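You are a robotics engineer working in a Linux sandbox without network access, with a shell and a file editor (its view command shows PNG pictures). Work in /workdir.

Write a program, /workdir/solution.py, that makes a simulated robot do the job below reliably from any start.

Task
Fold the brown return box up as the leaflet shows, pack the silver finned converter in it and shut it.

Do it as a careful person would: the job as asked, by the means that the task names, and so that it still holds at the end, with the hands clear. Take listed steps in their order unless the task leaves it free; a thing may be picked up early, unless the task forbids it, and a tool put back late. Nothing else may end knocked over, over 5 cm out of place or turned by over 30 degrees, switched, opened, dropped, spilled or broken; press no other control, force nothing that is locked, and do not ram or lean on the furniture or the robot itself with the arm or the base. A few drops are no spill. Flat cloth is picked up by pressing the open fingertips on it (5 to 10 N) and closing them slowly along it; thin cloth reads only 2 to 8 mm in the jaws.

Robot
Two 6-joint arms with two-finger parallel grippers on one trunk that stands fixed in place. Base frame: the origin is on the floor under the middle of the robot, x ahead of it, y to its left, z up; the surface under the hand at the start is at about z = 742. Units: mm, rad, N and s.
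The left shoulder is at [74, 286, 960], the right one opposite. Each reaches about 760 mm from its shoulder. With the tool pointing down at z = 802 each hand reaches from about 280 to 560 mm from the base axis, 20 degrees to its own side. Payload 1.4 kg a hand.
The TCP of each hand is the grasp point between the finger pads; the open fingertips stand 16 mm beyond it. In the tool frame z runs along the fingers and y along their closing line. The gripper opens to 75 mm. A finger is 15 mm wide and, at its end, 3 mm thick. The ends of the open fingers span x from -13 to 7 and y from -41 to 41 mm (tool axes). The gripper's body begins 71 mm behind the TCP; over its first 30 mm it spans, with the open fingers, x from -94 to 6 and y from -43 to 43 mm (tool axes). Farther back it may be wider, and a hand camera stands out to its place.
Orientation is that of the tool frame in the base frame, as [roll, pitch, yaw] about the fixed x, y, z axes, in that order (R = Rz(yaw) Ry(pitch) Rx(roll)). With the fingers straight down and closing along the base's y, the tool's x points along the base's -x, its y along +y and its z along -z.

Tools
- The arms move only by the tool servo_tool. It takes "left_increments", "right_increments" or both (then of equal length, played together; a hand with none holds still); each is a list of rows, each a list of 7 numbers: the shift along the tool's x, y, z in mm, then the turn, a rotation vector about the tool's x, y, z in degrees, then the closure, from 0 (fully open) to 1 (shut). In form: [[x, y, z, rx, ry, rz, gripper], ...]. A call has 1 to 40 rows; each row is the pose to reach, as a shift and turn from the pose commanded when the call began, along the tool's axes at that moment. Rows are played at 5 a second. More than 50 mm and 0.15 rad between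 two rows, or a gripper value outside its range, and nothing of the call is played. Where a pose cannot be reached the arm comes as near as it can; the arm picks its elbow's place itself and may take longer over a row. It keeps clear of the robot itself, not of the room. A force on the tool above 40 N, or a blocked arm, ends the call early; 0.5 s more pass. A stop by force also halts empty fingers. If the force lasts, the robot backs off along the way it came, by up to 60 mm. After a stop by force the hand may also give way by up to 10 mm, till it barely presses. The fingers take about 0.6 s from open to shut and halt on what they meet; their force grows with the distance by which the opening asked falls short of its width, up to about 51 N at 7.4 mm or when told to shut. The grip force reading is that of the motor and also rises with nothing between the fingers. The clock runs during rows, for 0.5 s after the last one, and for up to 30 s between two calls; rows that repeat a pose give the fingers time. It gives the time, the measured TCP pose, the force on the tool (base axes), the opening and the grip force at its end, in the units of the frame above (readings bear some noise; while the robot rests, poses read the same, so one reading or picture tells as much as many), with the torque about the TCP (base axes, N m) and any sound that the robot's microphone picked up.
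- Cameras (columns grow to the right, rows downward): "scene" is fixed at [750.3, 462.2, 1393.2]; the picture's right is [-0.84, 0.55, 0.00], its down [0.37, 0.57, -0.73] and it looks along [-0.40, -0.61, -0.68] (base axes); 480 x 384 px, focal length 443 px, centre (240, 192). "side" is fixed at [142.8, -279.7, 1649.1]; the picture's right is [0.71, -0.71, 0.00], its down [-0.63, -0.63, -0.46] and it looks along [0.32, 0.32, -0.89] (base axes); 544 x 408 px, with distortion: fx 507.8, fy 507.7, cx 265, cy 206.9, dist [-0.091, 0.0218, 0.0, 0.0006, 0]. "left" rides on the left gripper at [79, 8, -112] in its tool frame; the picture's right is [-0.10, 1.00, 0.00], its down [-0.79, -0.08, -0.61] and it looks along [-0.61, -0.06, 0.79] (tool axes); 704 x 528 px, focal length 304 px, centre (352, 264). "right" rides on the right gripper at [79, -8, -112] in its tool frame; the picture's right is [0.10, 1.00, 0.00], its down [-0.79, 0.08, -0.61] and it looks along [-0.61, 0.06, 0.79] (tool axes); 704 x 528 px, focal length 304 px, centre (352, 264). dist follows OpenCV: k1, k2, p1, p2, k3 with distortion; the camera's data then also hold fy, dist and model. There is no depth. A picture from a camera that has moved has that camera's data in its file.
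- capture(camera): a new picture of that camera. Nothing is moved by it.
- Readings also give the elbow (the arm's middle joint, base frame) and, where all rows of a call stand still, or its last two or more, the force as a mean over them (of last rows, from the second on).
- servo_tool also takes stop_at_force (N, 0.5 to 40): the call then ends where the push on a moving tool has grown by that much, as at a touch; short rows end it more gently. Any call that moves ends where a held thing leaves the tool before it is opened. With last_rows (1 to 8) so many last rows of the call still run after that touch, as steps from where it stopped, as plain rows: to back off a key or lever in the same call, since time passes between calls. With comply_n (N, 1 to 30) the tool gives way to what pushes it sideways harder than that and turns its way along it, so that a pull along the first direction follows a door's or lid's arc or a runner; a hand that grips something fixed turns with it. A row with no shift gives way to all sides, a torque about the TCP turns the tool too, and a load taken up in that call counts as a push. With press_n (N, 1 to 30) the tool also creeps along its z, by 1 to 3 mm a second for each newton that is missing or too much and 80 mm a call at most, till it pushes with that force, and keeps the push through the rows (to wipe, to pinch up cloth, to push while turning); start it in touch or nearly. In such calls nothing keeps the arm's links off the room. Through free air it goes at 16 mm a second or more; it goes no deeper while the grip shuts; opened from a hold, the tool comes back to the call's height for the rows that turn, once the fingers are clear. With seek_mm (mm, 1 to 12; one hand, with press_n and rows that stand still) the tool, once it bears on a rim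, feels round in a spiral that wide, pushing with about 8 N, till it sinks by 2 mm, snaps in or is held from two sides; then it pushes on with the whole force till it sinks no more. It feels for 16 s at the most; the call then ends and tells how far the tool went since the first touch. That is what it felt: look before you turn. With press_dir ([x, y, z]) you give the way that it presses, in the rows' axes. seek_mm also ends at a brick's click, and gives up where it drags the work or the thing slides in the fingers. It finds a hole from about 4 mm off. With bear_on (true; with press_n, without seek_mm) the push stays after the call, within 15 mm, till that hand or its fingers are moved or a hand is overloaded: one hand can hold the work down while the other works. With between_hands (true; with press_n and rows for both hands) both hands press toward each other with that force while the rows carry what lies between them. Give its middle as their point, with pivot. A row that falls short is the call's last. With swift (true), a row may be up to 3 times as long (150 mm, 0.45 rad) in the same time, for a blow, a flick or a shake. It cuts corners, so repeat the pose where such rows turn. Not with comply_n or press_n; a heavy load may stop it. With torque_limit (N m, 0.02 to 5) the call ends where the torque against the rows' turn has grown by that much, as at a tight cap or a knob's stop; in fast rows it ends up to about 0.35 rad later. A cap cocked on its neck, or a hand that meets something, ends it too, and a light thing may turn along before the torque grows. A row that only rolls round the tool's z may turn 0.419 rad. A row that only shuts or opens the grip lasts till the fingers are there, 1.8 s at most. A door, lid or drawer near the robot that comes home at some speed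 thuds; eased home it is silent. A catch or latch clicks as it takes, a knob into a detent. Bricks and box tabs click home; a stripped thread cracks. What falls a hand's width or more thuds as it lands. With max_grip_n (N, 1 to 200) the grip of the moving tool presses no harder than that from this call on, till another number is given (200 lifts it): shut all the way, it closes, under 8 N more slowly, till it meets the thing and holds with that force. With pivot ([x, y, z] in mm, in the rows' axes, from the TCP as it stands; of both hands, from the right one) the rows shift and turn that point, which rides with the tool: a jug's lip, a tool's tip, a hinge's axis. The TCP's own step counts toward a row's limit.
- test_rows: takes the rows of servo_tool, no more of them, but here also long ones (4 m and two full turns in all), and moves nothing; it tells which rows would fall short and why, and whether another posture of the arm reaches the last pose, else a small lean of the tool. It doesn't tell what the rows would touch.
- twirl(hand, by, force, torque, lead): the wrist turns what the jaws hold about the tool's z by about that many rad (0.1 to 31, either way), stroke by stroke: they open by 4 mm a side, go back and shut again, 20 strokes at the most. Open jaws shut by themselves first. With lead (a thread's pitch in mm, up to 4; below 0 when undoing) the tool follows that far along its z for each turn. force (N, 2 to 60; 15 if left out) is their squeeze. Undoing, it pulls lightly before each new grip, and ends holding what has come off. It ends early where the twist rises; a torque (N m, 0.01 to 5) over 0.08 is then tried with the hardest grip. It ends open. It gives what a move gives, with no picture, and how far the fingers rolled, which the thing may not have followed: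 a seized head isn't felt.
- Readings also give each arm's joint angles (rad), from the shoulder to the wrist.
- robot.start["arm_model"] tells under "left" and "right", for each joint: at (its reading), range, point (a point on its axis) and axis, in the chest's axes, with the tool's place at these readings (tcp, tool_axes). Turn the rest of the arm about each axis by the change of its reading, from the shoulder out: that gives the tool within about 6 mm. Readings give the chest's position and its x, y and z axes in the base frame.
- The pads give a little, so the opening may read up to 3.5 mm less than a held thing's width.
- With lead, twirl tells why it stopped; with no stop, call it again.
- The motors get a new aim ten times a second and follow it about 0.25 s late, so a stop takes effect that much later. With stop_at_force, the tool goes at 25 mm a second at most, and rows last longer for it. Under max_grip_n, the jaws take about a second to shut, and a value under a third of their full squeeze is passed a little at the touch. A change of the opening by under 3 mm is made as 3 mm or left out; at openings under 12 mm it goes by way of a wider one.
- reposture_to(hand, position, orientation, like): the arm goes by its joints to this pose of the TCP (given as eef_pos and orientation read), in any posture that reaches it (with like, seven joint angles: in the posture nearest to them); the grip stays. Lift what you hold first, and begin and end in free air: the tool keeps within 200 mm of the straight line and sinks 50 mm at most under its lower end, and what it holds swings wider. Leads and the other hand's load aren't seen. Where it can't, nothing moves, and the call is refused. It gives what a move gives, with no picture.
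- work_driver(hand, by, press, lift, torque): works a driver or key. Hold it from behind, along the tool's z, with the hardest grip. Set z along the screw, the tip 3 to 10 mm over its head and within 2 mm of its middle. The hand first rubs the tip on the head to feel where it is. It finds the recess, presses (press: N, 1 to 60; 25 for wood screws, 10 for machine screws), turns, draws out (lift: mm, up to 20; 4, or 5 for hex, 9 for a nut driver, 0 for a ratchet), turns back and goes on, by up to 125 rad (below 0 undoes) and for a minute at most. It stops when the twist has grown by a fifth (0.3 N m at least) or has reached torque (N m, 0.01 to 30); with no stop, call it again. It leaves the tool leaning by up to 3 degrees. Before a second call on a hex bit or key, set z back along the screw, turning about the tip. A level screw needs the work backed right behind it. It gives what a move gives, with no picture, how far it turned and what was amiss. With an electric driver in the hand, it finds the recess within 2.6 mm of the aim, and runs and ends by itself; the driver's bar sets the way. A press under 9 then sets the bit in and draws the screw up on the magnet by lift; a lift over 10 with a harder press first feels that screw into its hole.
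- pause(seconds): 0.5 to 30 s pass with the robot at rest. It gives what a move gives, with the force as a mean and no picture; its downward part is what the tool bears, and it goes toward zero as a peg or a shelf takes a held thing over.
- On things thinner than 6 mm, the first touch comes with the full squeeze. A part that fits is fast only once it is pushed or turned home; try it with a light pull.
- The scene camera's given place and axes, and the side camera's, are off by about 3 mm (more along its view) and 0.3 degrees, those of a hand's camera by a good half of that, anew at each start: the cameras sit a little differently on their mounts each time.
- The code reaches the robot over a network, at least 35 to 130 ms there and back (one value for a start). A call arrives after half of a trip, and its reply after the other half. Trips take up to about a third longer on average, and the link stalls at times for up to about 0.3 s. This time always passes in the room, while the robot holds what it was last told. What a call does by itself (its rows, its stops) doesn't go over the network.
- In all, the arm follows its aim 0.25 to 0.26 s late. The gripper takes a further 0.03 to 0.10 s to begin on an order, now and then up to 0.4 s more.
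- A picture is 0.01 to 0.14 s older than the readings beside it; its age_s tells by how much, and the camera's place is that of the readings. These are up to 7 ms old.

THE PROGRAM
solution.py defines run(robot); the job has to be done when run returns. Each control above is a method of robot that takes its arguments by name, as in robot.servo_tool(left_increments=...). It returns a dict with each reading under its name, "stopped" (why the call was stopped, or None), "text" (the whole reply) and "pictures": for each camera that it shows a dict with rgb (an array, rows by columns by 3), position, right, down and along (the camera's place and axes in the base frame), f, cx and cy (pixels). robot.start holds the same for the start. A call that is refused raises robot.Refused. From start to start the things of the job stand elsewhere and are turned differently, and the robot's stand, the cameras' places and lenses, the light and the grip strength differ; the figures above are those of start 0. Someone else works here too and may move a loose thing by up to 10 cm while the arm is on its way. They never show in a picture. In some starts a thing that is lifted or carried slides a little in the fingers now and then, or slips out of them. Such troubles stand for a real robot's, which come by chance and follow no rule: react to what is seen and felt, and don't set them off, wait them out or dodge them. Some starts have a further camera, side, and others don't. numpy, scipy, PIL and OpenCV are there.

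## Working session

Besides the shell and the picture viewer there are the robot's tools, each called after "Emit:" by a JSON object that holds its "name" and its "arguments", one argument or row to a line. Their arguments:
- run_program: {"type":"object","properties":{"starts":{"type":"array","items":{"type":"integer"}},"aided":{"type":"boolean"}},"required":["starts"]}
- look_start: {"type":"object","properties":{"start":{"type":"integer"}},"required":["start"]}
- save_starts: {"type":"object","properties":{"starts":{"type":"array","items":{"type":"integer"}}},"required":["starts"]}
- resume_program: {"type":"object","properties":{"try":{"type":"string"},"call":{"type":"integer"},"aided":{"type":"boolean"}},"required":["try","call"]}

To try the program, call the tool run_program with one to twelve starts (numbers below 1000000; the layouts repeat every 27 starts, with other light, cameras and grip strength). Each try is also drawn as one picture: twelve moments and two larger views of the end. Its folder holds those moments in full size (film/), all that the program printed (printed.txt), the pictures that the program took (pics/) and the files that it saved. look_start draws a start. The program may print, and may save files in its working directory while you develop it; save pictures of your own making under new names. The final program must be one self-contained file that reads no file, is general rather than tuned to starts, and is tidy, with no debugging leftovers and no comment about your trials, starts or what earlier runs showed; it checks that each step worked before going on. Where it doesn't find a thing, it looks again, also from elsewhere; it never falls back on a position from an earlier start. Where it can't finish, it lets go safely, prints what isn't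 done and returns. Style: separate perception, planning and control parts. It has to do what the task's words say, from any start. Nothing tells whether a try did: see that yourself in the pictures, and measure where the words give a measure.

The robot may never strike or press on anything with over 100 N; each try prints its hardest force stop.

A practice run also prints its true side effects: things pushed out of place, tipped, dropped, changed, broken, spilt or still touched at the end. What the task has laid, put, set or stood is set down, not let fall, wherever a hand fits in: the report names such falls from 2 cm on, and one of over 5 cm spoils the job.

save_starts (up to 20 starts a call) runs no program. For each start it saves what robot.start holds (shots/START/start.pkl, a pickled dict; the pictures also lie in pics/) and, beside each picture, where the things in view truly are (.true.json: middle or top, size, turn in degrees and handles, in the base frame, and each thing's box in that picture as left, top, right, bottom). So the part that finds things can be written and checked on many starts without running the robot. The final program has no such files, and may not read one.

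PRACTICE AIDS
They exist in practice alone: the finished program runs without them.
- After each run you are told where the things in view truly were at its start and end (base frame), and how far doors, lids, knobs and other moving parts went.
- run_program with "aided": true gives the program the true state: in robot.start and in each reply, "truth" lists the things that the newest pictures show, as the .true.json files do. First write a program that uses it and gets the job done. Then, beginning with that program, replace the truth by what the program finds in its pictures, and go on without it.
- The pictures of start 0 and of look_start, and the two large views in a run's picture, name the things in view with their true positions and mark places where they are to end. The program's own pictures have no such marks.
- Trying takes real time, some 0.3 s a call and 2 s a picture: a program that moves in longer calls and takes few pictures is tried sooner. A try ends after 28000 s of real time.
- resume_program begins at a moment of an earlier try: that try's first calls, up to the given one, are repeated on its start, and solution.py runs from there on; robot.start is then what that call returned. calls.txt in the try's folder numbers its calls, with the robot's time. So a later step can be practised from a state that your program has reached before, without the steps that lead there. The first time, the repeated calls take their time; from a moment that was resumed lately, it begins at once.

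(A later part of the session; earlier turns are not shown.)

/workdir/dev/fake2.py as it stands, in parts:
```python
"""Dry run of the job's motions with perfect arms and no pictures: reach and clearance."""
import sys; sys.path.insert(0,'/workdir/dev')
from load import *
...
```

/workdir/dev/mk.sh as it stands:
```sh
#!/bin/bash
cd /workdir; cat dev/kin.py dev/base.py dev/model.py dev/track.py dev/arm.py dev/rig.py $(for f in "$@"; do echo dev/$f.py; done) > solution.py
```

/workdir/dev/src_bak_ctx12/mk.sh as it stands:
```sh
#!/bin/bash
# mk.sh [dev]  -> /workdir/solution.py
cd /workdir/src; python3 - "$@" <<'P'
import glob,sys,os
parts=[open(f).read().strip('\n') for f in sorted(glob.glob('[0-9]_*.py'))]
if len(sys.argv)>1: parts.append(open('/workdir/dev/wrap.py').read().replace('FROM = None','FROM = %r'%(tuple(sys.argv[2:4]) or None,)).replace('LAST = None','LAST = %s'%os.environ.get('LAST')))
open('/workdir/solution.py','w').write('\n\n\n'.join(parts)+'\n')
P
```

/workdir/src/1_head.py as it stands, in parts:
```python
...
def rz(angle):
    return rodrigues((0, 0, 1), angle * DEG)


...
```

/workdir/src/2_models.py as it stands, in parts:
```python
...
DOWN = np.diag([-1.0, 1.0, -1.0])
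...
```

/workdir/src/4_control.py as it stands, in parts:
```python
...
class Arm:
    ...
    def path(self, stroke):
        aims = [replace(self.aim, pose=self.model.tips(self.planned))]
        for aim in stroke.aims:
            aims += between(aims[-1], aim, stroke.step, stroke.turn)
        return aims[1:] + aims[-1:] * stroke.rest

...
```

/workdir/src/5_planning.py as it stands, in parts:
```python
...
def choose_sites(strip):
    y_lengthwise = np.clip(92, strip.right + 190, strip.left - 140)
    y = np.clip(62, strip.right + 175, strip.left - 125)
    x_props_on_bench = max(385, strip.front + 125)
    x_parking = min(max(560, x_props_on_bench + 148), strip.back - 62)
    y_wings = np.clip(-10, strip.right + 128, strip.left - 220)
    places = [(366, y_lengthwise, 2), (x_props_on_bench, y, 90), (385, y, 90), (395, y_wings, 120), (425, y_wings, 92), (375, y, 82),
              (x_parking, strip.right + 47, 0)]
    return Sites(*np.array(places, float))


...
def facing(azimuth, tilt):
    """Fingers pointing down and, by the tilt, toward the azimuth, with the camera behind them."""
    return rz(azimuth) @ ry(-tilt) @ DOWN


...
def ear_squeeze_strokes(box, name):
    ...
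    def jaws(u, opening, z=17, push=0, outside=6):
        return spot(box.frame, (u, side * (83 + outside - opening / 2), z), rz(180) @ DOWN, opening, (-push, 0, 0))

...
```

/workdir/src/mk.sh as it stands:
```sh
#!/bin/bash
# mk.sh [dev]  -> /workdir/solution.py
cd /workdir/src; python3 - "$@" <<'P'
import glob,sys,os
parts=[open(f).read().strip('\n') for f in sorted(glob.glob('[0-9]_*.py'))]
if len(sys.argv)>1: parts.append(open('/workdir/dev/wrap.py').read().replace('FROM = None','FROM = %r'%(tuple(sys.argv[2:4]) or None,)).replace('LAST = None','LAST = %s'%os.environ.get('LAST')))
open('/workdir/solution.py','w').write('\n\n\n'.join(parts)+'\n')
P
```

```bash
cd /workdir; cat > /tmp/e1.py <<'E'
import sys; sys.path.insert(0,'/workdir/dev'); from sub import sub
sub('5_planning.py', "(x_props_on_bench, y, 90), (385, y, 90), (395", "(x_props_on_bench, y, 90), (x_back, y, 90), (395")
sub('5_planning.py', "    y_wings = np.clip(", "    x_back = min(385, x_parking - 175)\n    y_wings = np.clip(")
sub('5_planning.py', "z), rz(180) @ DOWN, opening, (-push, 0, 0))", "z), facing(180, 12), opening, (-push, 0, 0))")
E
python3 /tmp/e1.py; cat > dev/f2.sh <<'E'
#!/bin/sh
# dry run without the harmless lead/dq entries
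cd /workdir; src/mk.sh dev >/dev/null
for n in "$@"; do echo $n; done | xargs -P2 -I{} sh -c 'python3 dev/fake2.py {} > /tmp/f2_{}.txt 2>&1'
for n in "$@"; do sed -E "s/'(lead|dq)': \([^]]*\]\),? ?//g" /tmp/f2_$n.txt | grep -v '{}$'; done
E
chmod +x dev/f2.sh; time dev/f2.sh 6 4 0 26 25 8 2 23
```

```text
start 6 [300, -100]
   !! roll the inner wall in and l {'short': (-31, 'rrun', [-46, 4, 105]), }
   !! draw the box within reach {'short': (-5, 'rhop', [-46, 0, 85])}
   !! fold the left wing {'box': (12, 'lhop', [148, 114, 107])}
   !! pack the converter {'scenery': (8, 'rrun', [-98, -223, 5])}
start 4 [150, -100]
   !! turn the box crosswise {'short': (-7, 'lrun', [119, -21, 72])}
   !! roll the inner wall in and l {'short': (-8, 'rrun', [-46, 4, 105])}
   !! fold the left wing {'box': (12, 'lhop', [148, 114, 107])}
start 0 [200, -250]
   !! fold the left wing {'box': (5, 'lhop', [148, 114, 107])}
start 26 [150, -50]
   !! roll the inner wall in and l {'short': (-28, 'rrun', [-46, 4, 105])}
   !! draw the box within reach {'short': (-15, 'rrun', [-46, 0, 52])}
start 25 [250, -200]
   !! roll the inner wall in and l {'short': (-4, 'rrun', [-46, 4, 105])}
   !! fold the left wing {'box': (8, 'lhop', [148, 114, 107])}
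start 8 [150, -150]
   !! roll the inner wall in and l {'short': (-4, 'rrun', [-46, 4, 105])}
   !! fold the left wing {'box': (8, 'lhop', [148, 114, 107])}
   !! shut the lid {'scenery': (7, 'lrun', [155, 10, 18])}
start 2 [250, -150]
   !! roll the inner wall in and l {'short': (-4, 'rrun', [-46, 4, 105])}
   !! fold the left wing {'box': (8, 'lhop', [148, 114, 107])}
start 23 [200, -100]
   !! turn the box crosswise {'short': (-7, 'lrun', [119, -21, 72])}
   !! roll the inner wall in and l {'short': (-8, 'rrun', [-46, 4, 105])}
   !! fold the left wing {'box': (12, 'lhop', [148, 114, 107])}
real	1m33.450s
user	3m4.091s
sys	0m0.466s
```

```bash
cd /workdir; src/mk.sh dev; wc -l solution.py; cp -r src dev/src_bak_070
```

```text
2116 solution.py
```

Emit:
{"name": "run_program", "arguments": {
  "starts": [60,66,79,80,63,54,62,55],
  "aided": true
}}

```text
start 60: the program ran to its end; ended at 1309 s after 589 calls; force stops 0; side effects: none; picture: runs/070_start60/film.png
truly, at the start (base frame, mm): brown return box middle [496.0, 118.0, 741.0], turned -121.0 degrees; silver finned converter middle [385.0, -67.0, 753.0], turned 74.0 degrees; brown return box inside top [497.0, 117.0, 743.0], turned -121.0 degrees; grey finger guard middle [379.0, -385.0, 746.0], turned -92.0 degrees; brown return box inner wall middle [399.0, 176.0, 741.0], turned to 0.0 degrees (shut 90.0, open 0.0); brown return box wall top middle [418.0, 165.0, 741.0], turned to -0.0 degrees (shut 90.0, open 0.0); new fan middle [495.0, -510.0, 754.0], turned -86.0 degrees; brown return box front wall middle [437.0, 153.0, 741.0], turned to -0.0 degrees (shut 90.0, open 0.0); brown return box left front ear middle [488.0, 240.0, 741.0], turned to -0.0 degrees (shut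 90.0, open 0.0); blue charger middle [504.0, -335.0, 795.0], turned -90.0 degrees; brown return box right front ear middle [384.0, 68.0, 741.0], turned to -0.0 degrees (shut 90.0, open 0.0); white dust filter middle [379.0, -285.0, 747.0], turned -87.0 degrees; brown return box left side middle [548.0, 204.0, 741.0], turned to 0.0 degrees (shut 90.0, open 0.0); brown return box right side middle [444.0, 32.0, 741.0], turned to 0.0 degrees (shut 90.0, open 0.0); black test lead middle [495.0, 473.0, 744.0]; brown return box back wall middle [554.0, 83.0, 741.0], turned to 0.0 degrees (shut 90.0, open 0.0)
truly, at the end (base frame, mm): brown return box middle [382.0, 73.0, 741.0], turned -12.0 degrees; silver finned converter middle [377.0, 74.0, 755.0], turned -11.0 degrees; brown return box inside top [383.0, 75.0, 743.0], turned -12.0 degrees; brown return box wall top middle [373.0, 28.0, 779.0], turned to 94.2 degrees (shut 90.0, open 0.0); burnt fan middle [379.0, -180.0, 754.0], turned -96.0 degrees; brown return box front wall middle [372.0, 25.0, 761.0], turned to 89.2 degrees (shut 90.0, open 0.0); brown return box lid flap middle [375.0, 36.0, 768.0], turned to 87.1 degrees (shut 90.0, open 0.0); brown return box inner wall middle [374.0, 32.0, 760.0], turned to 84.8 degrees (shut 90.0, open 0.0); brown return box left back ear middle [333.0, 131.0, 760.0], turned to 89.2 degrees (shut 90.0, open 0.0); brown return box left front ear middle [316.0, 40.0, 760.0], turned to 89.5 degrees (shut 90.0, open 0.0); brown return box right front ear middle [430.0, 16.0, 760.0], turned to 89.5 degrees (shut 90.0, open 0.0); brown return box back wall middle [393.0, 123.0, 761.0], turned to 86.5 degrees (shut 90.0, open 0.0); brown return box lid middle [384.0, 81.0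, 781.0], turned to 91.6 degrees (shut 90.0, open 0.0); brown return box left lid wing middle [309.0, 94.0, 768.0], turned to 93.6 degrees (shut 90.0, open 0.0); brown return box left side middle [302.0, 90.0, 761.0], turned to 89.6 degrees (shut 90.0, open 0.0); brown return box right back ear middle [450.0, 106.0, 760.0], turned to 89.2 degrees (shut 90.0, open 0.0)
truly, parts that move: brown return box inner wall turns from 90 (shut) to 0 (open) degrees: 0 at the start, 0 to 109.8 on the way, 84.8 at the end; brown return box wall top turns from 90 (shut) to 0 (open) degrees: -0 at the start, -0 to 97.6 on the way, 94.2 at the end; brown return box front wall turns from 90 (shut) to 0 (open) degrees: -0 at the start, -0 to 95.5 on the way, 89.2 at the end; brown return box left front ear turns from 90 (shut) to 0 (open) degrees: -0 at the start, -2.1 to 158.5 on the way, 89.5 at the end; brown return box right front ear turns from 90 (shut) to 0 (open) degrees: -0 at the start, -1.6 to 159.4 on the way, 89.5 at the end; brown return box left side turns from 90 (shut) to 0 (open) degrees: 0 at the start, 0 to 135.4 on the way, 89.6 at the end; brown return box right side turns from 90 (shut) to 0 (open) degrees: 0 at the start, 0 to 135.1 on the way, 89.6 at the end; brown return box back wall turns from 90 (shut) to 0 (open) degrees: 0 at the start, -11 to 90.8 on the way, 86.5 at the end
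Trying to put the converter out of the way: what the fingers held slipped out.
== 25 shut the lid: ok, attempts 1, call 589, t 1309

start 66: the program ran to its end; ended at 1299 s after 604 calls; force stops 0; side effects: none; picture: runs/070_start66/film.png
truly, at the start (base frame, mm): brown return box middle [310.0, 163.0, 741.0], turned -64.0 degrees; silver finned converter middle [240.0, -25.0, 752.0], turned 63.0 degrees; brown return box inside top [312.0, 163.0, 743.0], turned -64.0 degrees; brown return box right front ear middle [291.0, 42.0, 741.0], turned to -0.0 degrees (shut 90.0, open 0.0); brown return box left back ear middle [328.0, 282.0, 741.0], turned to 0.0 degrees (shut 90.0, open 0.0); brown return box left side middle [267.0, 254.0, 741.0], turned to 0.0 degrees (shut 90.0, open 0.0); brown return box right side middle [353.0, 72.0, 741.0], turned to 0.0 degrees (shut 90.0, open 0.0); burnt fan middle [229.0, -179.0, 754.0], turned -96.0 degrees; tray middle [360.0, -160.0, 754.0], turned -90.0 degrees; brown return box left lid wing middle [392.0, 302.0, 741.0], turned to 0.0 degrees (shut 90.0, open 0.0); brown return box inner wall middle [208.0, 114.0, 741.0], turned to 0.0 degrees (shut 90.0, open 0.0); brown return box wall top middle [228.0, 124.0, 741.0], turned to -0.0 degrees (shut 90.0, open 0.0); brown return box front wall middle [248.0, 133.0, 741.0], turned to -0.0 degrees (shut 90.0, open 0.0); brown return box left front ear middle [204.0, 223.0, 741.0], turned to -0.0 degrees (shut 90.0, open 0.0); brown return box back wall middle [372.0, 192.0, 741.0], turned to 0.0 degrees (shut 90.0, open 0.0); brown return box right back ear middle [414.0, 101.0, 741.0], turned to 0.0 degrees (shut 90.0, open 0.0)
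truly, at the end (base frame, mm): brown return box middle [376.0, 69.0, 741.0], turned -13.0 degrees; silver finned converter middle [375.0, 66.0, 755.0], turned -13.0 degrees; brown return box inside top [376.0, 70.0, 743.0], turned -13.0 degrees; brown return box wall top middle [366.0, 24.0, 779.0], turned to 94.0 degrees (shut 90.0, open 0.0); tray middle [360.0, -160.0, 754.0], turned -90.0 degrees; brown return box front wall middle [365.0, 21.0, 761.0], turned to 89.2 degrees (shut 90.0, open 0.0); brown return box lid flap middle [368.0, 32.0, 767.0], turned to 86.8 degrees (shut 90.0, open 0.0); brown return box left back ear middle [328.0, 127.0, 760.0], turned to 89.2 degrees (shut 90.0, open 0.0); brown return box inner wall middle [367.0, 28.0, 760.0], turned to 84.9 degrees (shut 90.0, open 0.0); brown return box right front ear middle [422.0, 11.0, 760.0], turned to 89.5 degrees (shut 90.0, open 0.0); brown return box left front ear middle [309.0, 37.0, 760.0], turned to 89.5 degrees (shut 90.0, open 0.0); brown return box back wall middle [387.0, 118.0, 761.0], turned to 86.5 degrees (shut 90.0, open 0.0); burnt fan middle [229.0, -179.0, 754.0], turned -96.0 degrees; brown return box lid middle [377.0, 76.0, 780.0], turned to 92.1 degrees (shut 90.0, open 0.0); brown return box left lid wing middle [303.0, 90.0, 767.0], turned to 94.0 degrees (shut 90.0, open 0.0); brown return box left side middle [296.0, 87.0, 761.0], turned to 90.1 degrees (shut 90.0, open 0.0)
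truly, parts that move: brown return box right front ear turns from 90 (shut) to 0 (open) degrees: -0 at the start, -1.8 to 159 on the way, 89.5 at the end; brown return box left back ear turns from 90 (shut) to 0 (open) degrees: 0 at the start, -95.2 to 172.1 on the way, 89.2 at the end; brown return box left side turns from 90 (shut) to 0 (open) degrees: 0 at the start, 0 to 135.4 on the way, 90.1 at the end; brown return box right side turns from 90 (shut) to 0 (open) degrees: 0 at the start, 0 to 135.2 on the way, 89.6 at the end; brown return box left lid wing turns from 90 (shut) to 0 (open) degrees: 0 at the start, 0 to 172 on the way, 94 at the end; brown return box inner wall turns from 90 (shut) to 0 (open) degrees: 0 at the start, 0 to 109.1 on the way, 84.9 at the end; brown return box wall top turns from 90 (shut) to 0 (open) degrees: -0 at the start, -0 to 94.5 on the way, 94 at the end; brown return box front wall turns from 90 (shut) to 0 (open) degrees: -0 at the start, -0 to 97.8 on the way, 89.2 at the end
Trying to put the converter out of the way: what the fingers held slipped out.
== 25 shut the lid: ok, attempts 1, call 604, t 1298

start 79: the program ran to its end; ended at 865 s after 418 calls; force stops 0; side effects: none; picture: runs/070_start79/film.png
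truly, at the start (base frame, mm): brown return box middle [390.0, 11.0, 741.0], turned -102.0 degrees; silver finned converter middle [369.0, -142.0, 752.0], turned -13.0 degrees; brown return box inside top [392.0, 10.0, 743.0], turned -102.0 degrees; brown return box left front ear middle [343.0, 123.0, 741.0], turned to -0.0 degrees (shut 90.0, open 0.0); brown return box wall top middle [301.0, 30.0, 741.0], turned to -0.0 degrees (shut 90.0, open 0.0); brown return box inner wall middle [280.0, 34.0, 741.0], turned to 0.0 degrees (shut 90.0, open 0.0); brown return box left side middle [411.0, 109.0, 741.0], turned to 0.0 degrees (shut 90.0, open 0.0); brown return box front wall middle [323.0, 25.0, 741.0], turned to -0.0 degrees (shut 90.0, open 0.0); brown return box left back ear middle [477.0, 94.0, 741.0], turned to 0.0 degrees (shut 90.0, open 0.0); burnt fan middle [329.0, -280.0, 754.0], turned -96.0 degrees; brown return box right front ear middle [301.0, -73.0, 741.0], turned to -0.0 degrees (shut 90.0, open 0.0); brown return box right side middle [369.0, -88.0, 741.0], turned to 0.0 degrees (shut 90.0, open 0.0); brown return box back wall middle [457.0, -4.0, 741.0], turned to 0.0 degrees (shut 90.0, open 0.0); brown return box right back ear middle [435.0, -102.0, 741.0], turned to 0.0 degrees (shut 90.0, open 0.0); brown return box left lid wing middle [539.0, 71.0, 741.0], turned to 0.0 degrees (shut 90.0, open 0.0); tray middle [460.0, -260.0, 754.0], turned -90.0 degrees
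truly, at the end (base frame, mm): brown return box middle [390.0, 54.0, 743.0], turned 2.0 degrees; silver finned converter middle [562.0, -154.0, 752.0], turned 0.0 degrees; brown return box inside top [390.0, 56.0, 745.0], turned 2.0 degrees; brown return box lid flap middle [384.0, 244.0, 750.0], turned to 0.2 degrees (shut 90.0, open 0.0); brown return box wall top middle [392.0, -18.0, 775.0], turned to 47.1 degrees (shut 90.0, open 0.0); brown return box inner wall middle [391.0, 0.0, 786.0], turned to 56.9 degrees (shut 90.0, open 0.0); brown return box lid middle [386.0, 185.0, 748.0], turned to 0.1 degrees (shut 90.0, open 0.0); brown return box left lid wing middle [295.0, 185.0, 748.0], turned to 0.5 degrees (shut 90.0, open 0.0); brown return box left front ear middle [326.0, 4.0, 766.0], turned to 84.9 degrees (shut 90.0, open 0.0); brown return box front wall middle [391.0, -7.0, 757.0], turned to 53.6 degrees (shut 90.0, open 0.0); brown return box back wall middle [388.0, 122.0, 746.0], turned to 0.2 degrees (shut 90.0, open 0.0); brown return box left back ear middle [287.0, 113.0, 759.0], turned to -41.5 degrees (shut 90.0, open 0.0); brown return box right lid wing middle [476.0, 190.0, 748.0], turned to 0.3 degrees (shut 90.0, open 0.0); brown return box right front ear middle [454.0, 7.0, 766.0], turned to 84.7 degrees (shut 90.0, open 0.0); brown return box left side middle [303.0, 51.0, 761.0], turned to 73.3 degrees (shut 90.0, open 0.0); burnt fan middle [329.0, -280.0, 754.0], turned -96.0 degrees
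truly, parts that move: brown return box left front ear turns from 90 (shut) to 0 (open) degrees: -0 at the start, -1.7 to 158.9 on the way, 84.9 at the end; brown return box wall top turns from 90 (shut) to 0 (open) degrees: -0 at the start, -0 to 97 on the way, 47.1 at the end; brown return box inner wall turns from 90 (shut) to 0 (open) degrees: 0 at the start, 0 to 101.4 on the way, 56.9 at the end; brown return box left side turns from 90 (shut) to 0 (open) degrees: 0 at the start, 0 to 135.2 on the way, 73.3 at the end; brown return box front wall turns from 90 (shut) to 0 (open) degrees: -0 at the start, -0 to 93.2 on the way, 53.6 at the end; brown return box left back ear turns from 90 (shut) to 0 (open) degrees: 0 at the start, -105.7 to 0.4 on the way, -41.5 at the end; brown return box right front ear turns from 90 (shut) to 0 (open) degrees: -0 at the start, -1.9 to 159.5 on the way, 84.7 at the end; brown return box right side turns from 90 (shut) to 0 (open) degrees: 0 at the start, 0 to 135.3 on the way, 76.8 at the end
Trying to roll the inner wall in and lock its tabs: what the fingers held slipped out.
Trying to roll the inner wall in and lock its tabs: the inner wall does not pass the ears.
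Trying to roll the inner wall in and lock its tabs: the inner wall does not pass the ears.
Trying to roll the inner wall in and lock its tabs: the inner wall does not pass the ears.
Trying to roll the inner wall in and lock its tabs: the inner wall does not pass the ears.
== 12 roll the inner wall in and lock its tabs: FAILED, attempts 4, call 418, t 865

start 80: the program ran to its end; ended at 1239 s after 564 calls; force stops 0; side effects: none; picture: runs/070_start80/film.png
truly, at the start (base frame, mm): brown return box middle [396.0, 201.0, 741.0], turned -121.0 degrees; silver finned converter middle [383.0, 12.0, 752.0], turned -143.0 degrees; brown return box inside top [397.0, 200.0, 743.0], turned -121.0 degrees; blue charger middle [354.0, -285.0, 795.0], turned -90.0 degrees; new fan middle [345.0, -460.0, 754.0], turned -86.0 degrees; brown return box inner wall middle [299.0, 260.0, 741.0], turned to 0.0 degrees (shut 90.0, open 0.0); brown return box wall top middle [318.0, 248.0, 741.0], turned to 0.0 degrees (shut 90.0, open 0.0); grey finger guard middle [229.0, -335.0, 746.0], turned -92.0 degrees; brown return box front wall middle [337.0, 237.0, 741.0], turned to -0.0 degrees (shut 90.0, open 0.0); brown return box left front ear middle [389.0, 323.0, 741.0], turned to 0.0 degrees (shut 90.0, open 0.0); brown return box left side middle [448.0, 287.0, 741.0], turned to 0.0 degrees (shut 90.0, open 0.0); white dust filter middle [229.0, -235.0, 747.0], turned -87.0 degrees; brown return box right front ear middle [284.0, 151.0, 741.0], turned to -0.0 degrees (shut 90.0, open 0.0); brown return box right side middle [343.0, 115.0, 741.0], turned to 0.0 degrees (shut 90.0, open 0.0); brown return box back wall middle [454.0, 166.0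, 741.0], turned to -0.0 degrees (shut 90.0, open 0.0); brown return box left back ear middle [505.0, 252.0, 741.0], turned to 0.0 degrees (shut 90.0, open 0.0)
truly, at the end (base frame, mm): brown return box middle [378.0, 115.0, 741.0], turned -11.0 degrees; silver finned converter middle [362.0, 120.0, 755.0], turned 170.0 degrees; brown return box inside top [378.0, 117.0, 743.0], turned -11.0 degrees; brown return box wall top middle [369.0, 70.0, 779.0], turned to 91.1 degrees (shut 90.0, open 0.0); tray middle [359.0, -110.0, 754.0], turned -90.0 degrees; brown return box lid flap middle [370.0, 78.0, 770.0], turned to 88.3 degrees (shut 90.0, open 0.0); brown return box front wall middle [368.0, 67.0, 761.0], turned to 89.2 degrees (shut 90.0, open 0.0); brown return box inner wall middle [369.0, 74.0, 761.0], turned to 87.8 degrees (shut 90.0, open 0.0); brown return box left back ear middle [328.0, 172.0, 760.0], turned to 89.2 degrees (shut 90.0, open 0.0); brown return box right front ear middle [426.0, 59.0, 761.0], turned to 89.5 degrees (shut 90.0, open 0.0); brown return box left front ear middle [312.0, 82.0, 760.0], turned to 89.5 degrees (shut 90.0, open 0.0); brown return box back wall middle [387.0, 165.0, 761.0], turned to 86.3 degrees (shut 90.0, open 0.0); burnt fan middle [229.0, -130.0, 754.0], turned -96.0 degrees; brown return box lid middle [379.0, 123.0, 782.0], turned to 90.0 degrees (shut 90.0, open 0.0); brown return box left lid wing middle [304.0, 135.0, 769.0], turned to 93.7 degrees (shut 90.0, open 0.0); brown return box left side middle [298.0, 131.0, 761.0], turned to 89.7 degrees (shut 90.0, open 0.0)
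truly, parts that move: brown return box inner wall turns from 90 (shut) to 0 (open) degrees: 0 at the start, 0 to 107.4 on the way, 87.8 at the end; brown return box wall top turns from 90 (shut) to 0 (open) degrees: 0 at the start, 0 to 97.5 on the way, 91.1 at the end; brown return box front wall turns from 90 (shut) to 0 (open) degrees: -0 at the start, -0 to 95.7 on the way, 89.2 at the end; brown return box left front ear turns from 90 (shut) to 0 (open) degrees: 0 at the start, -3.3 to 158.5 on the way, 89.5 at the end; brown return box left side turns from 90 (shut) to 0 (open) degrees: 0 at the start, 0 to 136 on the way, 89.7 at the end; brown return box right front ear turns from 90 (shut) to 0 (open) degrees: -0 at the start, -0 to 159.4 on the way, 89.5 at the end; brown return box right side turns from 90 (shut) to 0 (open) degrees: 0 at the start, -0.1 to 90.2 on the way, 89.3 at the end; brown return box back wall turns from 90 (shut) to 0 (open) degrees: -0 at the start, -11.8 to 90.9 on the way, 86.3 at the end
Trying to fold up the right side: stopped in row 15 (right hand): the arm was blocked (hand on something outside); the commanded pose is now the measu
== 25 shut the lid: ok, attempts 1, call 564, t 1238

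start 63: the program ran to its end; ended at 1170 s after 527 calls; force stops 0; side effects: none; picture: runs/070_start63/film.png
truly, at the start (base frame, mm): brown return box middle [384.0, 87.0, 741.0], turned -92.0 degrees; silver finned converter middle [593.0, -94.0, 752.0], turned -14.0 degrees; brown return box inside top [386.0, 87.0, 743.0], turned -92.0 degrees; brown return box left front ear middle [318.0, 190.0, 741.0], turned to -0.0 degrees (shut 90.0, open 0.0); brown return box left side middle [387.0, 188.0, 741.0], turned to 0.0 degrees (shut 90.0, open 0.0); brown return box front wall middle [316.0, 90.0, 741.0], turned to -0.0 degrees (shut 90.0, open 0.0); brown return box left back ear middle [455.0, 185.0, 741.0], turned to 0.0 degrees (shut 90.0, open 0.0); brown return box wall top middle [293.0, 90.0, 741.0], turned to -0.0 degrees (shut 90.0, open 0.0); brown return box inner wall middle [271.0, 91.0, 741.0], turned to 0.0 degrees (shut 90.0, open 0.0); grey finger guard middle [329.0, -435.0, 746.0], turned -92.0 degrees; brown return box back wall middle [452.0, 85.0, 741.0], turned to 0.0 degrees (shut 90.0, open 0.0); brown return box left lid wing middle [521.0, 173.0, 741.0], turned to 0.0 degrees (shut 90.0, open 0.0); white dust filter middle [329.0, -335.0, 747.0], turned -87.0 degrees; brown return box lid middle [515.0, 83.0, 741.0], turned to 0.0 degrees (shut 90.0, open 0.0); brown return box right front ear middle [311.0, -11.0, 741.0], turned to -0.0 degrees (shut 90.0, open 0.0); blue charger middle [454.0, -385.0, 795.0], turned -90.0 degrees
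truly, at the end (base frame, mm): brown return box middle [375.0, 41.0, 741.0], turned -10.0 degrees; silver finned converter middle [369.0, 39.0, 755.0], turned -11.0 degrees; brown return box inside top [376.0, 43.0, 743.0], turned -10.0 degrees; brown return box wall top middle [367.0, -4.0, 779.0], turned to 94.0 degrees (shut 90.0, open 0.0); brown return box front wall middle [367.0, -7.0, 761.0], turned to 89.2 degrees (shut 90.0, open 0.0); burnt fan middle [329.0, -230.0, 754.0], turned -96.0 degrees; brown return box lid flap middle [369.0, 4.0, 764.0], turned to 85.4 degrees (shut 90.0, open 0.0); brown return box inner wall middle [368.0, 0.0, 760.0], turned to 84.9 degrees (shut 90.0, open 0.0); brown return box left back ear middle [324.0, 97.0, 760.0], turned to 89.2 degrees (shut 90.0, open 0.0); brown return box left front ear middle [310.0, 6.0, 760.0], turned to 89.5 degrees (shut 90.0, open 0.0); brown return box right front ear middle [424.0, -14.0, 760.0], turned to 89.5 degrees (shut 90.0, open 0.0); brown return box back wall middle [384.0, 91.0, 761.0], turned to 86.7 degrees (shut 90.0, open 0.0); brown return box lid middle [377.0, 48.0, 779.0], turned to 93.8 degrees (shut 90.0, open 0.0); tray middle [460.0, -210.0, 754.0], turned -90.0 degrees; brown return box left lid wing middle [301.0, 60.0, 766.0], turned to 93.7 degrees (shut 90.0, open 0.0); brown return box left side middle [295.0, 56.0, 761.0], turned to 89.7 degrees (shut 90.0, open 0.0)
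truly, parts that move: brown return box left front ear turns from 90 (shut) to 0 (open) degrees: -0 at the start, -1.8 to 158.9 on the way, 89.5 at the end; brown return box left side turns from 90 (shut) to 0 (open) degrees: 0 at the start, 0 to 135.2 on the way, 89.7 at the end; brown return box front wall turns from 90 (shut) to 0 (open) degrees: -0 at the start, -0 to 93.2 on the way, 89.2 at the end; brown return box left back ear turns from 90 (shut) to 0 (open) degrees: 0 at the start, -105.5 to 172.1 on the way, 89.2 at the end; brown return box wall top turns from 90 (shut) to 0 (open) degrees: -0 at the start, -0 to 98.3 on the way, 94 at the end; brown return box inner wall turns from 90 (shut) to 0 (open) degrees: 0 at the start, 0 to 110.9 on the way, 84.9 at the end; brown return box back wall turns from 90 (shut) to 0 (open) degrees: 0 at the start, -9.1 to 90.9 on the way, 86.7 at the end; brown return box left lid wing turns from 90 (shut) to 0 (open) degrees: 0 at the start, 0 to 172 on the way, 93.7 at the end
== 25 shut the lid: ok, attempts 1, call 527, t 1170

start 54: the program ran to its end; ended at 1148 s after 535 calls; force stops 0; side effects: none; picture: runs/070_start54/film.png
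truly, at the start (base frame, mm): brown return box middle [394.0, -33.0, 741.0], turned -93.0 degrees; silver finned converter middle [377.0, -201.0, 752.0], turned -158.0 degrees; brown return box inside top [396.0, -33.0, 743.0], turned -93.0 degrees; brown return box left front ear middle [330.0, 71.0, 741.0], turned to -0.0 degrees (shut 90.0, open 0.0); brown return box right front ear middle [319.0, -130.0, 741.0], turned to -0.0 degrees (shut 90.0, open 0.0); brown return box right side middle [388.0, -134.0, 741.0], turned to 0.0 degrees (shut 90.0, open 0.0); brown return box inner wall middle [282.0, -27.0, 741.0], turned to 0.0 degrees (shut 90.0, open 0.0); brown return box wall top middle [303.0, -28.0, 741.0], turned to -0.0 degrees (shut 90.0, open 0.0); brown return box front wall middle [326.0, -30.0, 741.0], turned to -0.0 degrees (shut 90.0, open 0.0); brown return box right back ear middle [456.0, -137.0, 741.0], turned to 0.0 degrees (shut 90.0, open 0.0); brown return box left side middle [400.0, 67.0, 741.0], turned to 0.0 degrees (shut 90.0, open 0.0); tray middle [410.0, -310.0, 754.0], turned -90.0 degrees; burnt fan middle [279.0, -330.0, 754.0], turned -96.0 degrees; brown return box right lid wing middle [522.0, -131.0, 741.0], turned to 0.0 degrees (shut 90.0, open 0.0); brown return box back wall middle [462.0, -37.0, 741.0], turned to 0.0 degrees (shut 90.0, open 0.0); brown return box left back ear middle [467.0, 63.0, 741.0], turned to 0.0 degrees (shut 90.0, open 0.0)
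truly, at the end (base frame, mm): brown return box middle [383.0, 56.0, 741.0], turned -12.0 degrees; silver finned converter middle [371.0, 55.0, 755.0], turned 167.0 degrees; brown return box inside top [383.0, 57.0, 743.0], turned -12.0 degrees; brown return box wall top middle [373.0, 11.0, 779.0], turned to 93.3 degrees (shut 90.0, open 0.0); brown return box front wall middle [372.0, 8.0, 761.0], turned to 89.2 degrees (shut 90.0, open 0.0); brown return box left back ear middle [334.0, 114.0, 760.0], turned to 89.2 degrees (shut 90.0, open 0.0); brown return box lid flap middle [375.0, 19.0, 767.0], turned to 86.9 degrees (shut 90.0, open 0.0); brown return box inner wall middle [374.0, 15.0, 760.0], turned to 85.6 degrees (shut 90.0, open 0.0); black test lead middle [335.0, 336.0, 744.0]; brown return box left front ear middle [316.0, 23.0, 760.0], turned to 89.5 degrees (shut 90.0, open 0.0); brown return box back wall middle [394.0, 105.0, 761.0], turned to 86.5 degrees (shut 90.0, open 0.0); brown return box right front ear middle [430.0, -2.0, 760.0], turned to 89.5 degrees (shut 90.0, open 0.0); brown return box lid middle [385.0, 63.0, 780.0], turned to 92.0 degrees (shut 90.0, open 0.0); brown return box left lid wing middle [310.0, 77.0, 767.0], turned to 94.0 degrees (shut 90.0, open 0.0); brown return box left side middle [303.0, 73.0, 761.0], turned to 89.5 degrees (shut 90.0, open 0.0); brown return box right back ear middle [451.0, 88.0, 760.0], turned to 89.2 degrees (shut 90.0, open 0.0)
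truly, parts that move: brown return box left front ear turns from 90 (shut) to 0 (open) degrees: -0 at the start, -1.7 to 158.9 on the way, 89.5 at the end; brown return box right front ear turns from 90 (shut) to 0 (open) degrees: -0 at the start, -1.7 to 159.5 on the way, 89.5 at the end; brown return box right side turns from 90 (shut) to 0 (open) degrees: 0 at the start, 0 to 135.2 on the way, 89.5 at the end; brown return box inner wall turns from 90 (shut) to 0 (open) degrees: 0 at the start, 0 to 109 on the way, 85.6 at the end; brown return box wall top turns from 90 (shut) to 0 (open) degrees: -0 at the start, -0 to 94.2 on the way, 93.3 at the end; brown return box front wall turns from 90 (shut) to 0 (open) degrees: -0 at the start, -0 to 95.2 on the way, 89.2 at the end; brown return box right back ear turns from 90 (shut) to 0 (open) degrees: 0 at the start, -90.8 to 172.1 on the way, 89.2 at the end; brown return box left side turns from 90 (shut) to 0 (open) degrees: 0 at the start, 0 to 135.2 on the way, 89.5 at the end
== 25 shut the lid: ok, attempts 1, call 535, t 1148

start 62: the program ran to its end; ended at 1131 s after 520 calls; force stops 0; side effects: none; picture: runs/070_start62/film.png
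truly, at the start (base frame, mm): brown return box middle [362.0, 137.0, 741.0], turned -80.0 degrees; silver finned converter middle [468.0, -89.0, 752.0], turned -176.0 degrees; brown return box inside top [364.0, 138.0, 743.0], turned -80.0 degrees; brown return box left side middle [344.0, 237.0, 741.0], turned to 0.0 degrees (shut 90.0, open 0.0); brown return box left back ear middle [411.0, 248.0, 741.0], turned to 0.0 degrees (shut 90.0, open 0.0); brown return box back wall middle [429.0, 150.0, 741.0], turned to 0.0 degrees (shut 90.0, open 0.0); brown return box left lid wing middle [477.0, 250.0, 741.0], turned to 0.0 degrees (shut 90.0, open 0.0); brown return box left front ear middle [276.0, 224.0, 741.0], turned to -0.0 degrees (shut 90.0, open 0.0); blue charger middle [355.0, -385.0, 795.0], turned -90.0 degrees; brown return box lid middle [491.0, 161.0, 741.0], turned to 0.0 degrees (shut 90.0, open 0.0); brown return box front wall middle [295.0, 125.0, 741.0], turned to -0.0 degrees (shut 90.0, open 0.0); brown return box wall top middle [273.0, 121.0, 741.0], turned to -0.0 degrees (shut 90.0, open 0.0); grey finger guard middle [230.0, -435.0, 746.0], turned -92.0 degrees; brown return box inner wall middle [251.0, 117.0, 741.0], turned to 0.0 degrees (shut 90.0, open 0.0); brown return box lid flap middle [549.0, 171.0, 741.0], turned to 0.0 degrees (shut 90.0, open 0.0); white dust filter middle [230.0, -335.0, 747.0], turned -87.0 degrees
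truly, at the end (base frame, mm): brown return box middle [375.0, 62.0, 741.0], turned -12.0 degrees; silver finned converter middle [363.0, 61.0, 755.0], turned 168.0 degrees; brown return box inside top [375.0, 64.0, 743.0], turned -12.0 degrees; brown return box wall top middle [365.0, 17.0, 779.0], turned to 94.2 degrees (shut 90.0, open 0.0); brown return box front wall middle [365.0, 14.0, 761.0], turned to 89.2 degrees (shut 90.0, open 0.0); brown return box lid flap middle [367.0, 25.0, 767.0], turned to 87.1 degrees (shut 90.0, open 0.0); brown return box left back ear middle [326.0, 119.0, 760.0], turned to 89.9 degrees (shut 90.0, open 0.0); brown return box inner wall middle [366.0, 21.0, 760.0], turned to 84.7 degrees (shut 90.0, open 0.0); tray middle [360.0, -210.0, 754.0], turned -90.0 degrees; brown return box right front ear middle [422.0, 6.0, 760.0], turned to 89.5 degrees (shut 90.0, open 0.0); brown return box left front ear middle [309.0, 29.0, 760.0], turned to 89.5 degrees (shut 90.0, open 0.0); brown return box back wall middle [385.0, 112.0, 761.0], turned to 86.6 degrees (shut 90.0, open 0.0); brown return box lid middle [376.0, 69.0, 781.0], turned to 91.8 degrees (shut 90.0, open 0.0); brown return box left lid wing middle [301.0, 83.0, 767.0], turned to 93.9 degrees (shut 90.0, open 0.0); brown return box left side middle [295.0, 79.0, 761.0], turned to 90.4 degrees (shut 90.0, open 0.0); burnt fan middle [229.0, -229.0, 754.0], turned -96.0 degrees
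truly, parts that move: brown return box left side turns from 90 (shut) to 0 (open) degrees: 0 at the start, 0 to 135 on the way, 90.4 at the end; brown return box left back ear turns from 90 (shut) to 0 (open) degrees: 0 at the start, -101 to 172.1 on the way, 89.9 at the end; brown return box back wall turns from 90 (shut) to 0 (open) degrees: 0 at the start, -5 to 90.9 on the way, 86.6 at the end; brown return box left lid wing turns from 90 (shut) to 0 (open) degrees: 0 at the start, 0 to 172 on the way, 93.9 at the end; brown return box left front ear turns from 90 (shut) to 0 (open) degrees: -0 at the start, -1.4 to 159.6 on the way, 89.5 at the end; brown return box lid turns from 90 (shut) to 0 (open) degrees: 0 at the start, -0.4 to 91.8 on the way, 91.8 at the end; brown return box front wall turns from 90 (shut) to 0 (open) degrees: -0 at the start, -0 to 93.2 on the way, 89.2 at the end; brown return box wall top turns from 90 (shut) to 0 (open) degrees: -0 at the start, -0 to 97 on the way, 94.2 at the end
== 25 shut the lid: ok, attempts 1, call 520, t 1131

start 55: the program ran to its end; ended at 905 s after 411 calls; force stops 0; side effects: none; picture: runs/070_start55/film.png
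truly, at the start (base frame, mm): brown return box middle [386.0, 92.0, 741.0], turned -77.0 degrees; silver finned converter middle [328.0, -132.0, 752.0], turned 17.0 degrees; brown return box inside top [387.0, 93.0, 743.0], turned -77.0 degrees; brown return box right front ear middle [340.0, -21.0, 741.0], turned to -0.0 degrees (shut 90.0, open 0.0); brown return box right side middle [408.0, -6.0, 741.0], turned to 0.0 degrees (shut 90.0, open 0.0); brown return box front wall middle [319.0, 78.0, 741.0], turned to -0.0 degrees (shut 90.0, open 0.0); brown return box wall top middle [297.0, 73.0, 741.0], turned to -0.0 degrees (shut 90.0, open 0.0); brown return box inner wall middle [276.0, 68.0, 741.0], turned to 0.0 degrees (shut 90.0, open 0.0); brown return box left front ear middle [296.0, 175.0, 741.0], turned to -0.0 degrees (shut 90.0, open 0.0); brown return box left side middle [364.0, 191.0, 741.0], turned to 0.0 degrees (shut 90.0, open 0.0); burnt fan middle [279.0, -279.0, 754.0], turned -96.0 degrees; tray middle [410.0, -260.0, 754.0], turned -90.0 degrees; brown return box right back ear middle [473.0, 9.0, 741.0], turned to 0.0 degrees (shut 90.0, open 0.0); brown return box back wall middle [452.0, 107.0, 741.0], turned to 0.0 degrees (shut 90.0, open 0.0); brown return box left back ear middle [430.0, 205.0, 741.0], turned to 0.0 degrees (shut 90.0, open 0.0); brown return box lid middle [514.0, 121.0, 741.0], turned to 0.0 degrees (shut 90.0, open 0.0)
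truly, at the end (base frame, mm): brown return box middle [390.0, 65.0, 741.0], turned 4.0 degrees; silver finned converter middle [556.0, -154.0, 752.0], turned 0.0 degrees; brown return box inside top [390.0, 67.0, 743.0], turned 4.0 degrees; brown return box lid flap middle [376.0, 254.0, 743.0], turned to 0.2 degrees (shut 90.0, open 0.0); brown return box lid middle [380.0, 196.0, 742.0], turned to 0.6 degrees (shut 90.0, open 0.0); brown return box wall top middle [393.0, 19.0, 779.0], turned to 93.7 degrees (shut 90.0, open 0.0); brown return box left lid wing middle [290.0, 191.0, 743.0], turned to 0.8 degrees (shut 90.0, open 0.0); brown return box left front ear middle [336.0, 15.0, 760.0], turned to 89.5 degrees (shut 90.0, open 0.0); brown return box front wall middle [393.0, 16.0, 761.0], turned to 89.2 degrees (shut 90.0, open 0.0); brown return box inner wall middle [393.0, 23.0, 760.0], turned to 85.2 degrees (shut 90.0, open 0.0); brown return box back wall middle [385.0, 133.0, 742.0], turned to 0.4 degrees (shut 90.0, open 0.0); brown return box left back ear middle [327.0, 105.0, 760.0], turned to 94.0 degrees (shut 90.0, open 0.0); brown return box right lid wing middle [470.0, 205.0, 743.0], turned to 0.6 degrees (shut 90.0, open 0.0); brown return box right back ear middle [448.0, 127.0, 760.0], turned to 58.6 degrees (shut 90.0, open 0.0); black test lead middle [368.0, 379.0, 744.0]; brown return box left side middle [309.0, 59.0, 761.0], turned to 90.9 degrees (shut 90.0, open 0.0)
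truly, parts that move: brown return box right front ear turns from 90 (shut) to 0 (open) degrees: -0 at the start, -2.1 to 159.6 on the way, 89.5 at the end; brown return box right side turns from 90 (shut) to 0 (open) degrees: 0 at the start, 0 to 135.4 on the way, 89.7 at the end; brown return box front wall turns from 90 (shut) to 0 (open) degrees: -0 at the start, -0 to 93.2 on the way, 89.2 at the end; brown return box wall top turns from 90 (shut) to 0 (open) degrees: -0 at the start, -0 to 98.2 on the way, 93.7 at the end; brown return box inner wall turns from 90 (shut) to 0 (open) degrees: 0 at the start, 0 to 109.9 on the way, 85.2 at the end; brown return box left front ear turns from 90 (shut) to 0 (open) degrees: -0 at the start, -3.8 to 158.6 on the way, 89.5 at the end; brown return box left side turns from 90 (shut) to 0 (open) degrees: 0 at the start, 0 to 136.3 on the way, 90.9 at the end; brown return box right back ear turns from 90 (shut) to 0 (open) degrees: 0 at the start, -129.2 to 115.6 on the way, 58.6 at the end
Trying to fold in the right back ear: a panel is out of reach.
Trying to fold in the right back ear: a panel is out of reach.
Trying to fold in the right back ear: a panel is out of reach.
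== 16 fold in the right back ear: FAILED, attempts 3, call 411, t 905
```

View /workdir/runs/070_start63/film.png

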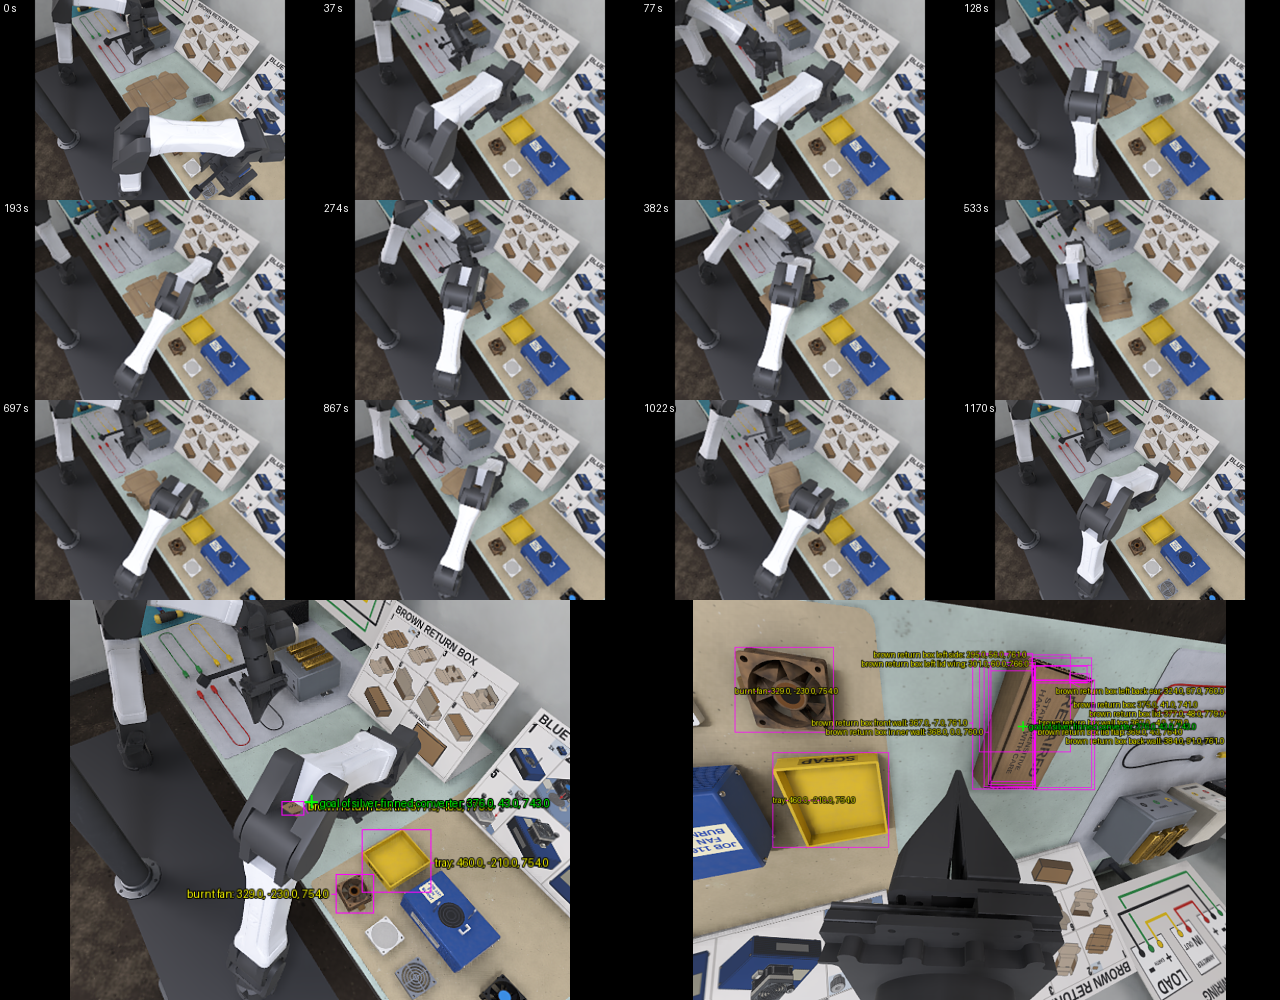

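```bash
cd /workdir; cat runs/070_start79/log.txt | cut -c1-230 | tail -n 52
```

```text
  look 9 (call 160) [362.5, 85.3, -2.8] misfit 0.01 err [-8.7, 1.3, 0.5] ls 69/70 
== 3 fold up the left side: ok, attempts 1, call 160, t 288
  look 10 (call 166) [363.6, 86.1, -2.9] misfit 0.01 err [-8.4, 1.5, -0.1] rs 0/1 
  look 11 (call 169) [363.3, 86.1, -2.9] misfit 0.01 err [-8.7, 1.5, -0.1] rs 0/1 
  look 12 (call 180) [363.7, 85.8, -3.1] misfit 0.01 err [-8.1, 1.4, 0.0] rs 69/70 
== 4 fold up the right side: ok, attempts 1, call 180, t 329
  look 13 (call 185) [364.5, 85.1, -3.1] misfit 0.01 err [-8.3, 1.5, 0.0] rs 69/70 rfe 0/-1 
  look 14 (call 188) [364.2, 85.1, -3.2] misfit 0.01 err [-8.6, 1.5, -0.1] rs 69/70 rfe 0/-1 
  look 15 (call 195) [364.9, 85.5, -3.2] misfit 0.01 err [-7.9, 2.1, -0.1] rs 69/70 rfe 86/85 
== 5 fold in the right front ear: ok, attempts 1, call 195, t 370
  look 16 (call 202) [364.2, 85.5, -3.2] misfit 0.01 err [-8.6, 2.1, -0.1] rs 81/83 rbe -68/-73 
== 6 prop the right side on its back ear: ok, attempts 1, call 202, t 397
  look 17 (call 208) [363.8, 81.0, -3.2] misfit 0.01 err [-8.2, -2.0, 0.3] ls 56/70 lfe 0/-1 
  look 18 (call 211) [362.3, 84.6, -3.7] misfit 0.01 err [-8.7, 1.2, 0.5] ls 69/70 lfe 0/-1 
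  look 19 (call 218) [362.7, 84.6, -3.9] misfit 0.01 err [-8.3, 1.2, 0.3] ls 70/70 lfe 49/48 
  look 20 (call 225) [360.5, 83.8, -3.1] misfit 0.01 err [-8.5, 1.0, 0.4] ls 70/70 lfe 87/85 
== 7 fold in the left front ear: ok, attempts 2, call 225, t 461
  look 21 (call 232) [360.9, 84.5, -3.5] misfit 0.00 err [-8.3, 1.1, 0.4] ls 82/82 lbe -53/-56 
== 8 prop the left side on its back ear: ok, attempts 1, call 232, t 482
  look 22 (call 238) [361.7, 84.2, -2.8] misfit 0.01 err [-8.5, 1.6, 0.4] ls 70/75 rs 70/77 lbe -51/-55 rbe -56/-64 
  look 23 (call 248) [382.8, 54.2, 84.0] misfit 0.02 err [-7.5, 0.5, -0.7] ls 72/? rs 72/? lbe -42/-39 rbe -74/? 
  look 24 (call 252) [382.8, 53.0, 84.0] misfit 0.02 err [-7.5, -0.8, -0.4] ls 71/70 rs 72/? lbe -38/-39 rbe -76/? 
  look 25 (call 262) [383.5, 56.8, 89.6] misfit 0.02 err [-7.4, -2.2, -0.4] ls 73/74 rs 72/? lbe -38/-40 rbe -74/? 
== 9 turn the box crosswise: ok, attempts 2, call 262, t 548
  look 26 (call 264) [383.5, 60.8, 89.8] misfit 0.01 err [-7.3, 1.8, -0.2] ls 74/74 rs 72/76 lbe -38/-40 rbe -43/-68 fw 0/1 wt 0/0 iw 0/? 
  look 27 (call 267) [382.3, 62.3, 90.4] misfit 0.01 err [-7.5, 2.3, 0.4] ls 81/80 rs 83/84 lbe -38/-39 rbe -69/-70 fw 0/1 wt 0/0 iw 3/? 
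  look 28 (call 277) [382.3, 63.8, 90.7] misfit 0.01 err [-7.9, 2.0, 0.4] ls 81/81 rs 83/84 lbe -38/-39 rbe -71/-72 fw 36/36 wt 0/1 iw 2/? 
== 10 lift the front wall: ok, attempts 1, call 277, t 585
  look 29 (call 292) [381.5, 66.0, 91.0] misfit 0.01 err [-8.7, 4.0, 0.5] ls 81/81 rs 83/83 lbe -41/-42 rbe -69/-68 fw 52/53 wt 33/35 iw 6/2 
== 11 crease the front wall's top: ok, attempts 1, call 292, t 613
   STOP call 304 stopped in row 10 (right hand): the held thing left the tool; the commanded pose is now the measured one
   STOP call 308 stopped in row 4 (right hand): the held thing left the tool; the commanded pose is now the measured one
   STOP call 309 stopped in row 1 (right hand): the held thing left the tool; the commanded pose is now the measured one
Trying to roll the inner wall in and lock its tabs: what the fingers held slipped out.
  look 30 (call 321) [385.2, 55.7, 92.2] misfit 0.01 err [-7.2, 0.6, -0.3] ls 76/75 rs 74/? lbe -42/-44 rbe -62/? fw 54/54 wt 53/52 iw 54/56 
  look 31 (call 324) [384.9, 59.3, 92.2] misfit 0.01 err [-7.5, 4.1, -0.4] ls 75/75 rs 73/77 lbe -43/-44 rbe -47/-67 fw 49/54 wt 53/52 iw 54/56 
  look 32 (call 327) [384.2, 60.8, 92.9] misfit 0.01 err [-7.2, 4.8, 0.1] ls 80/81 rs 83/83 lbe -43/-43 rbe -71/-68 fw 49/54 wt 59/52 iw 49/56 
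Trying to roll the inner wall in and lock its tabs: the inner wall does not pass the ears.
  look 33 (call 346) [383.0, 55.6, 92.5] misfit 0.02 err [-7.9, -0.3, -0.1] ls 75/74 rs 74/? lbe -39/-42 rbe -62/? fw 54/54 wt 54/47 iw 48/57 
  look 34 (call 348) [383.0, 58.5, 92.5] misfit 0.02 err [-7.8, 2.7, 0.1] ls 75/74 rs 73/77 lbe -40/-42 rbe -63/-68 fw 50/54 wt 54/47 iw 48/57 
  look 35 (call 351) [383.0, 59.7, 92.7] misfit 0.01 err [-7.2, 3.1, 0.2] ls 81/81 rs 83/83 lbe -42/-42 rbe -69/-68 fw 51/54 wt 55/47 iw 48/57 
Trying to roll the inner wall in and lock its tabs: the inner wall does not pass the ears.
  look 36 (call 370) [383.0, 55.2, 91.9] misfit 0.01 err [-7.4, -0.7, -0.0] ls 74/74 rs 74/? lbe -41/-42 rbe -60/? fw 53/54 wt 57/47 iw 44/57 
  look 37 (call 372) [382.7, 59.1, 91.9] misfit 0.02 err [-7.7, 3.3, 0.1] ls 74/74 rs 72/77 lbe -41/-42 rbe -48/-66 fw 49/54 wt 57/47 iw 45/57 
  look 38 (call 375) [382.0, 60.3, 92.6] misfit 0.01 err [-7.6, 3.7, 0.3] ls 80/81 rs 82/83 lbe -41/-41 rbe -68/-67 fw 50/54 wt 59/47 iw 45/57 
Trying to roll the inner wall in and lock its tabs: the inner wall does not pass the ears.
  look 39 (call 394) [382.3, 55.1, 91.4] misfit 0.02 err [-7.3, 0.2, -0.5] ls 74/73 rs 72/? lbe -40/-42 rbe -44/? fw 54/54 wt 52/45 iw 47/57 
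  look 40 (call 396) [382.3, 57.6, 91.4] misfit 0.02 err [-7.3, 2.6, -0.6] ls 74/73 rs 71/77 lbe -41/-42 rbe -45/-64 fw 51/54 wt 52/45 iw 47/57 
  look 41 (call 399) [382.3, 59.4, 92.0] misfit 0.01 err [-7.3, 3.6, 0.3] ls 81/81 rs 82/83 lbe -42/-42 rbe -65/-64 fw 51/54 wt 55/45 iw 47/57 
Trying to roll the inner wall in and lock its tabs: the inner wall does not pass the ears.
  look 42 (call 418) [382.3, 54.2, 91.6] misfit 0.01 err [-7.3, 0.1, 0.1] ls 74/73 rs 75/? lbe -38/-42 rbe -58/? fw 53/54 wt 54/47 iw 49/57 
== 12 roll the inner wall in and lock its tabs: FAILED, attempts 4, call 418, t 865
```

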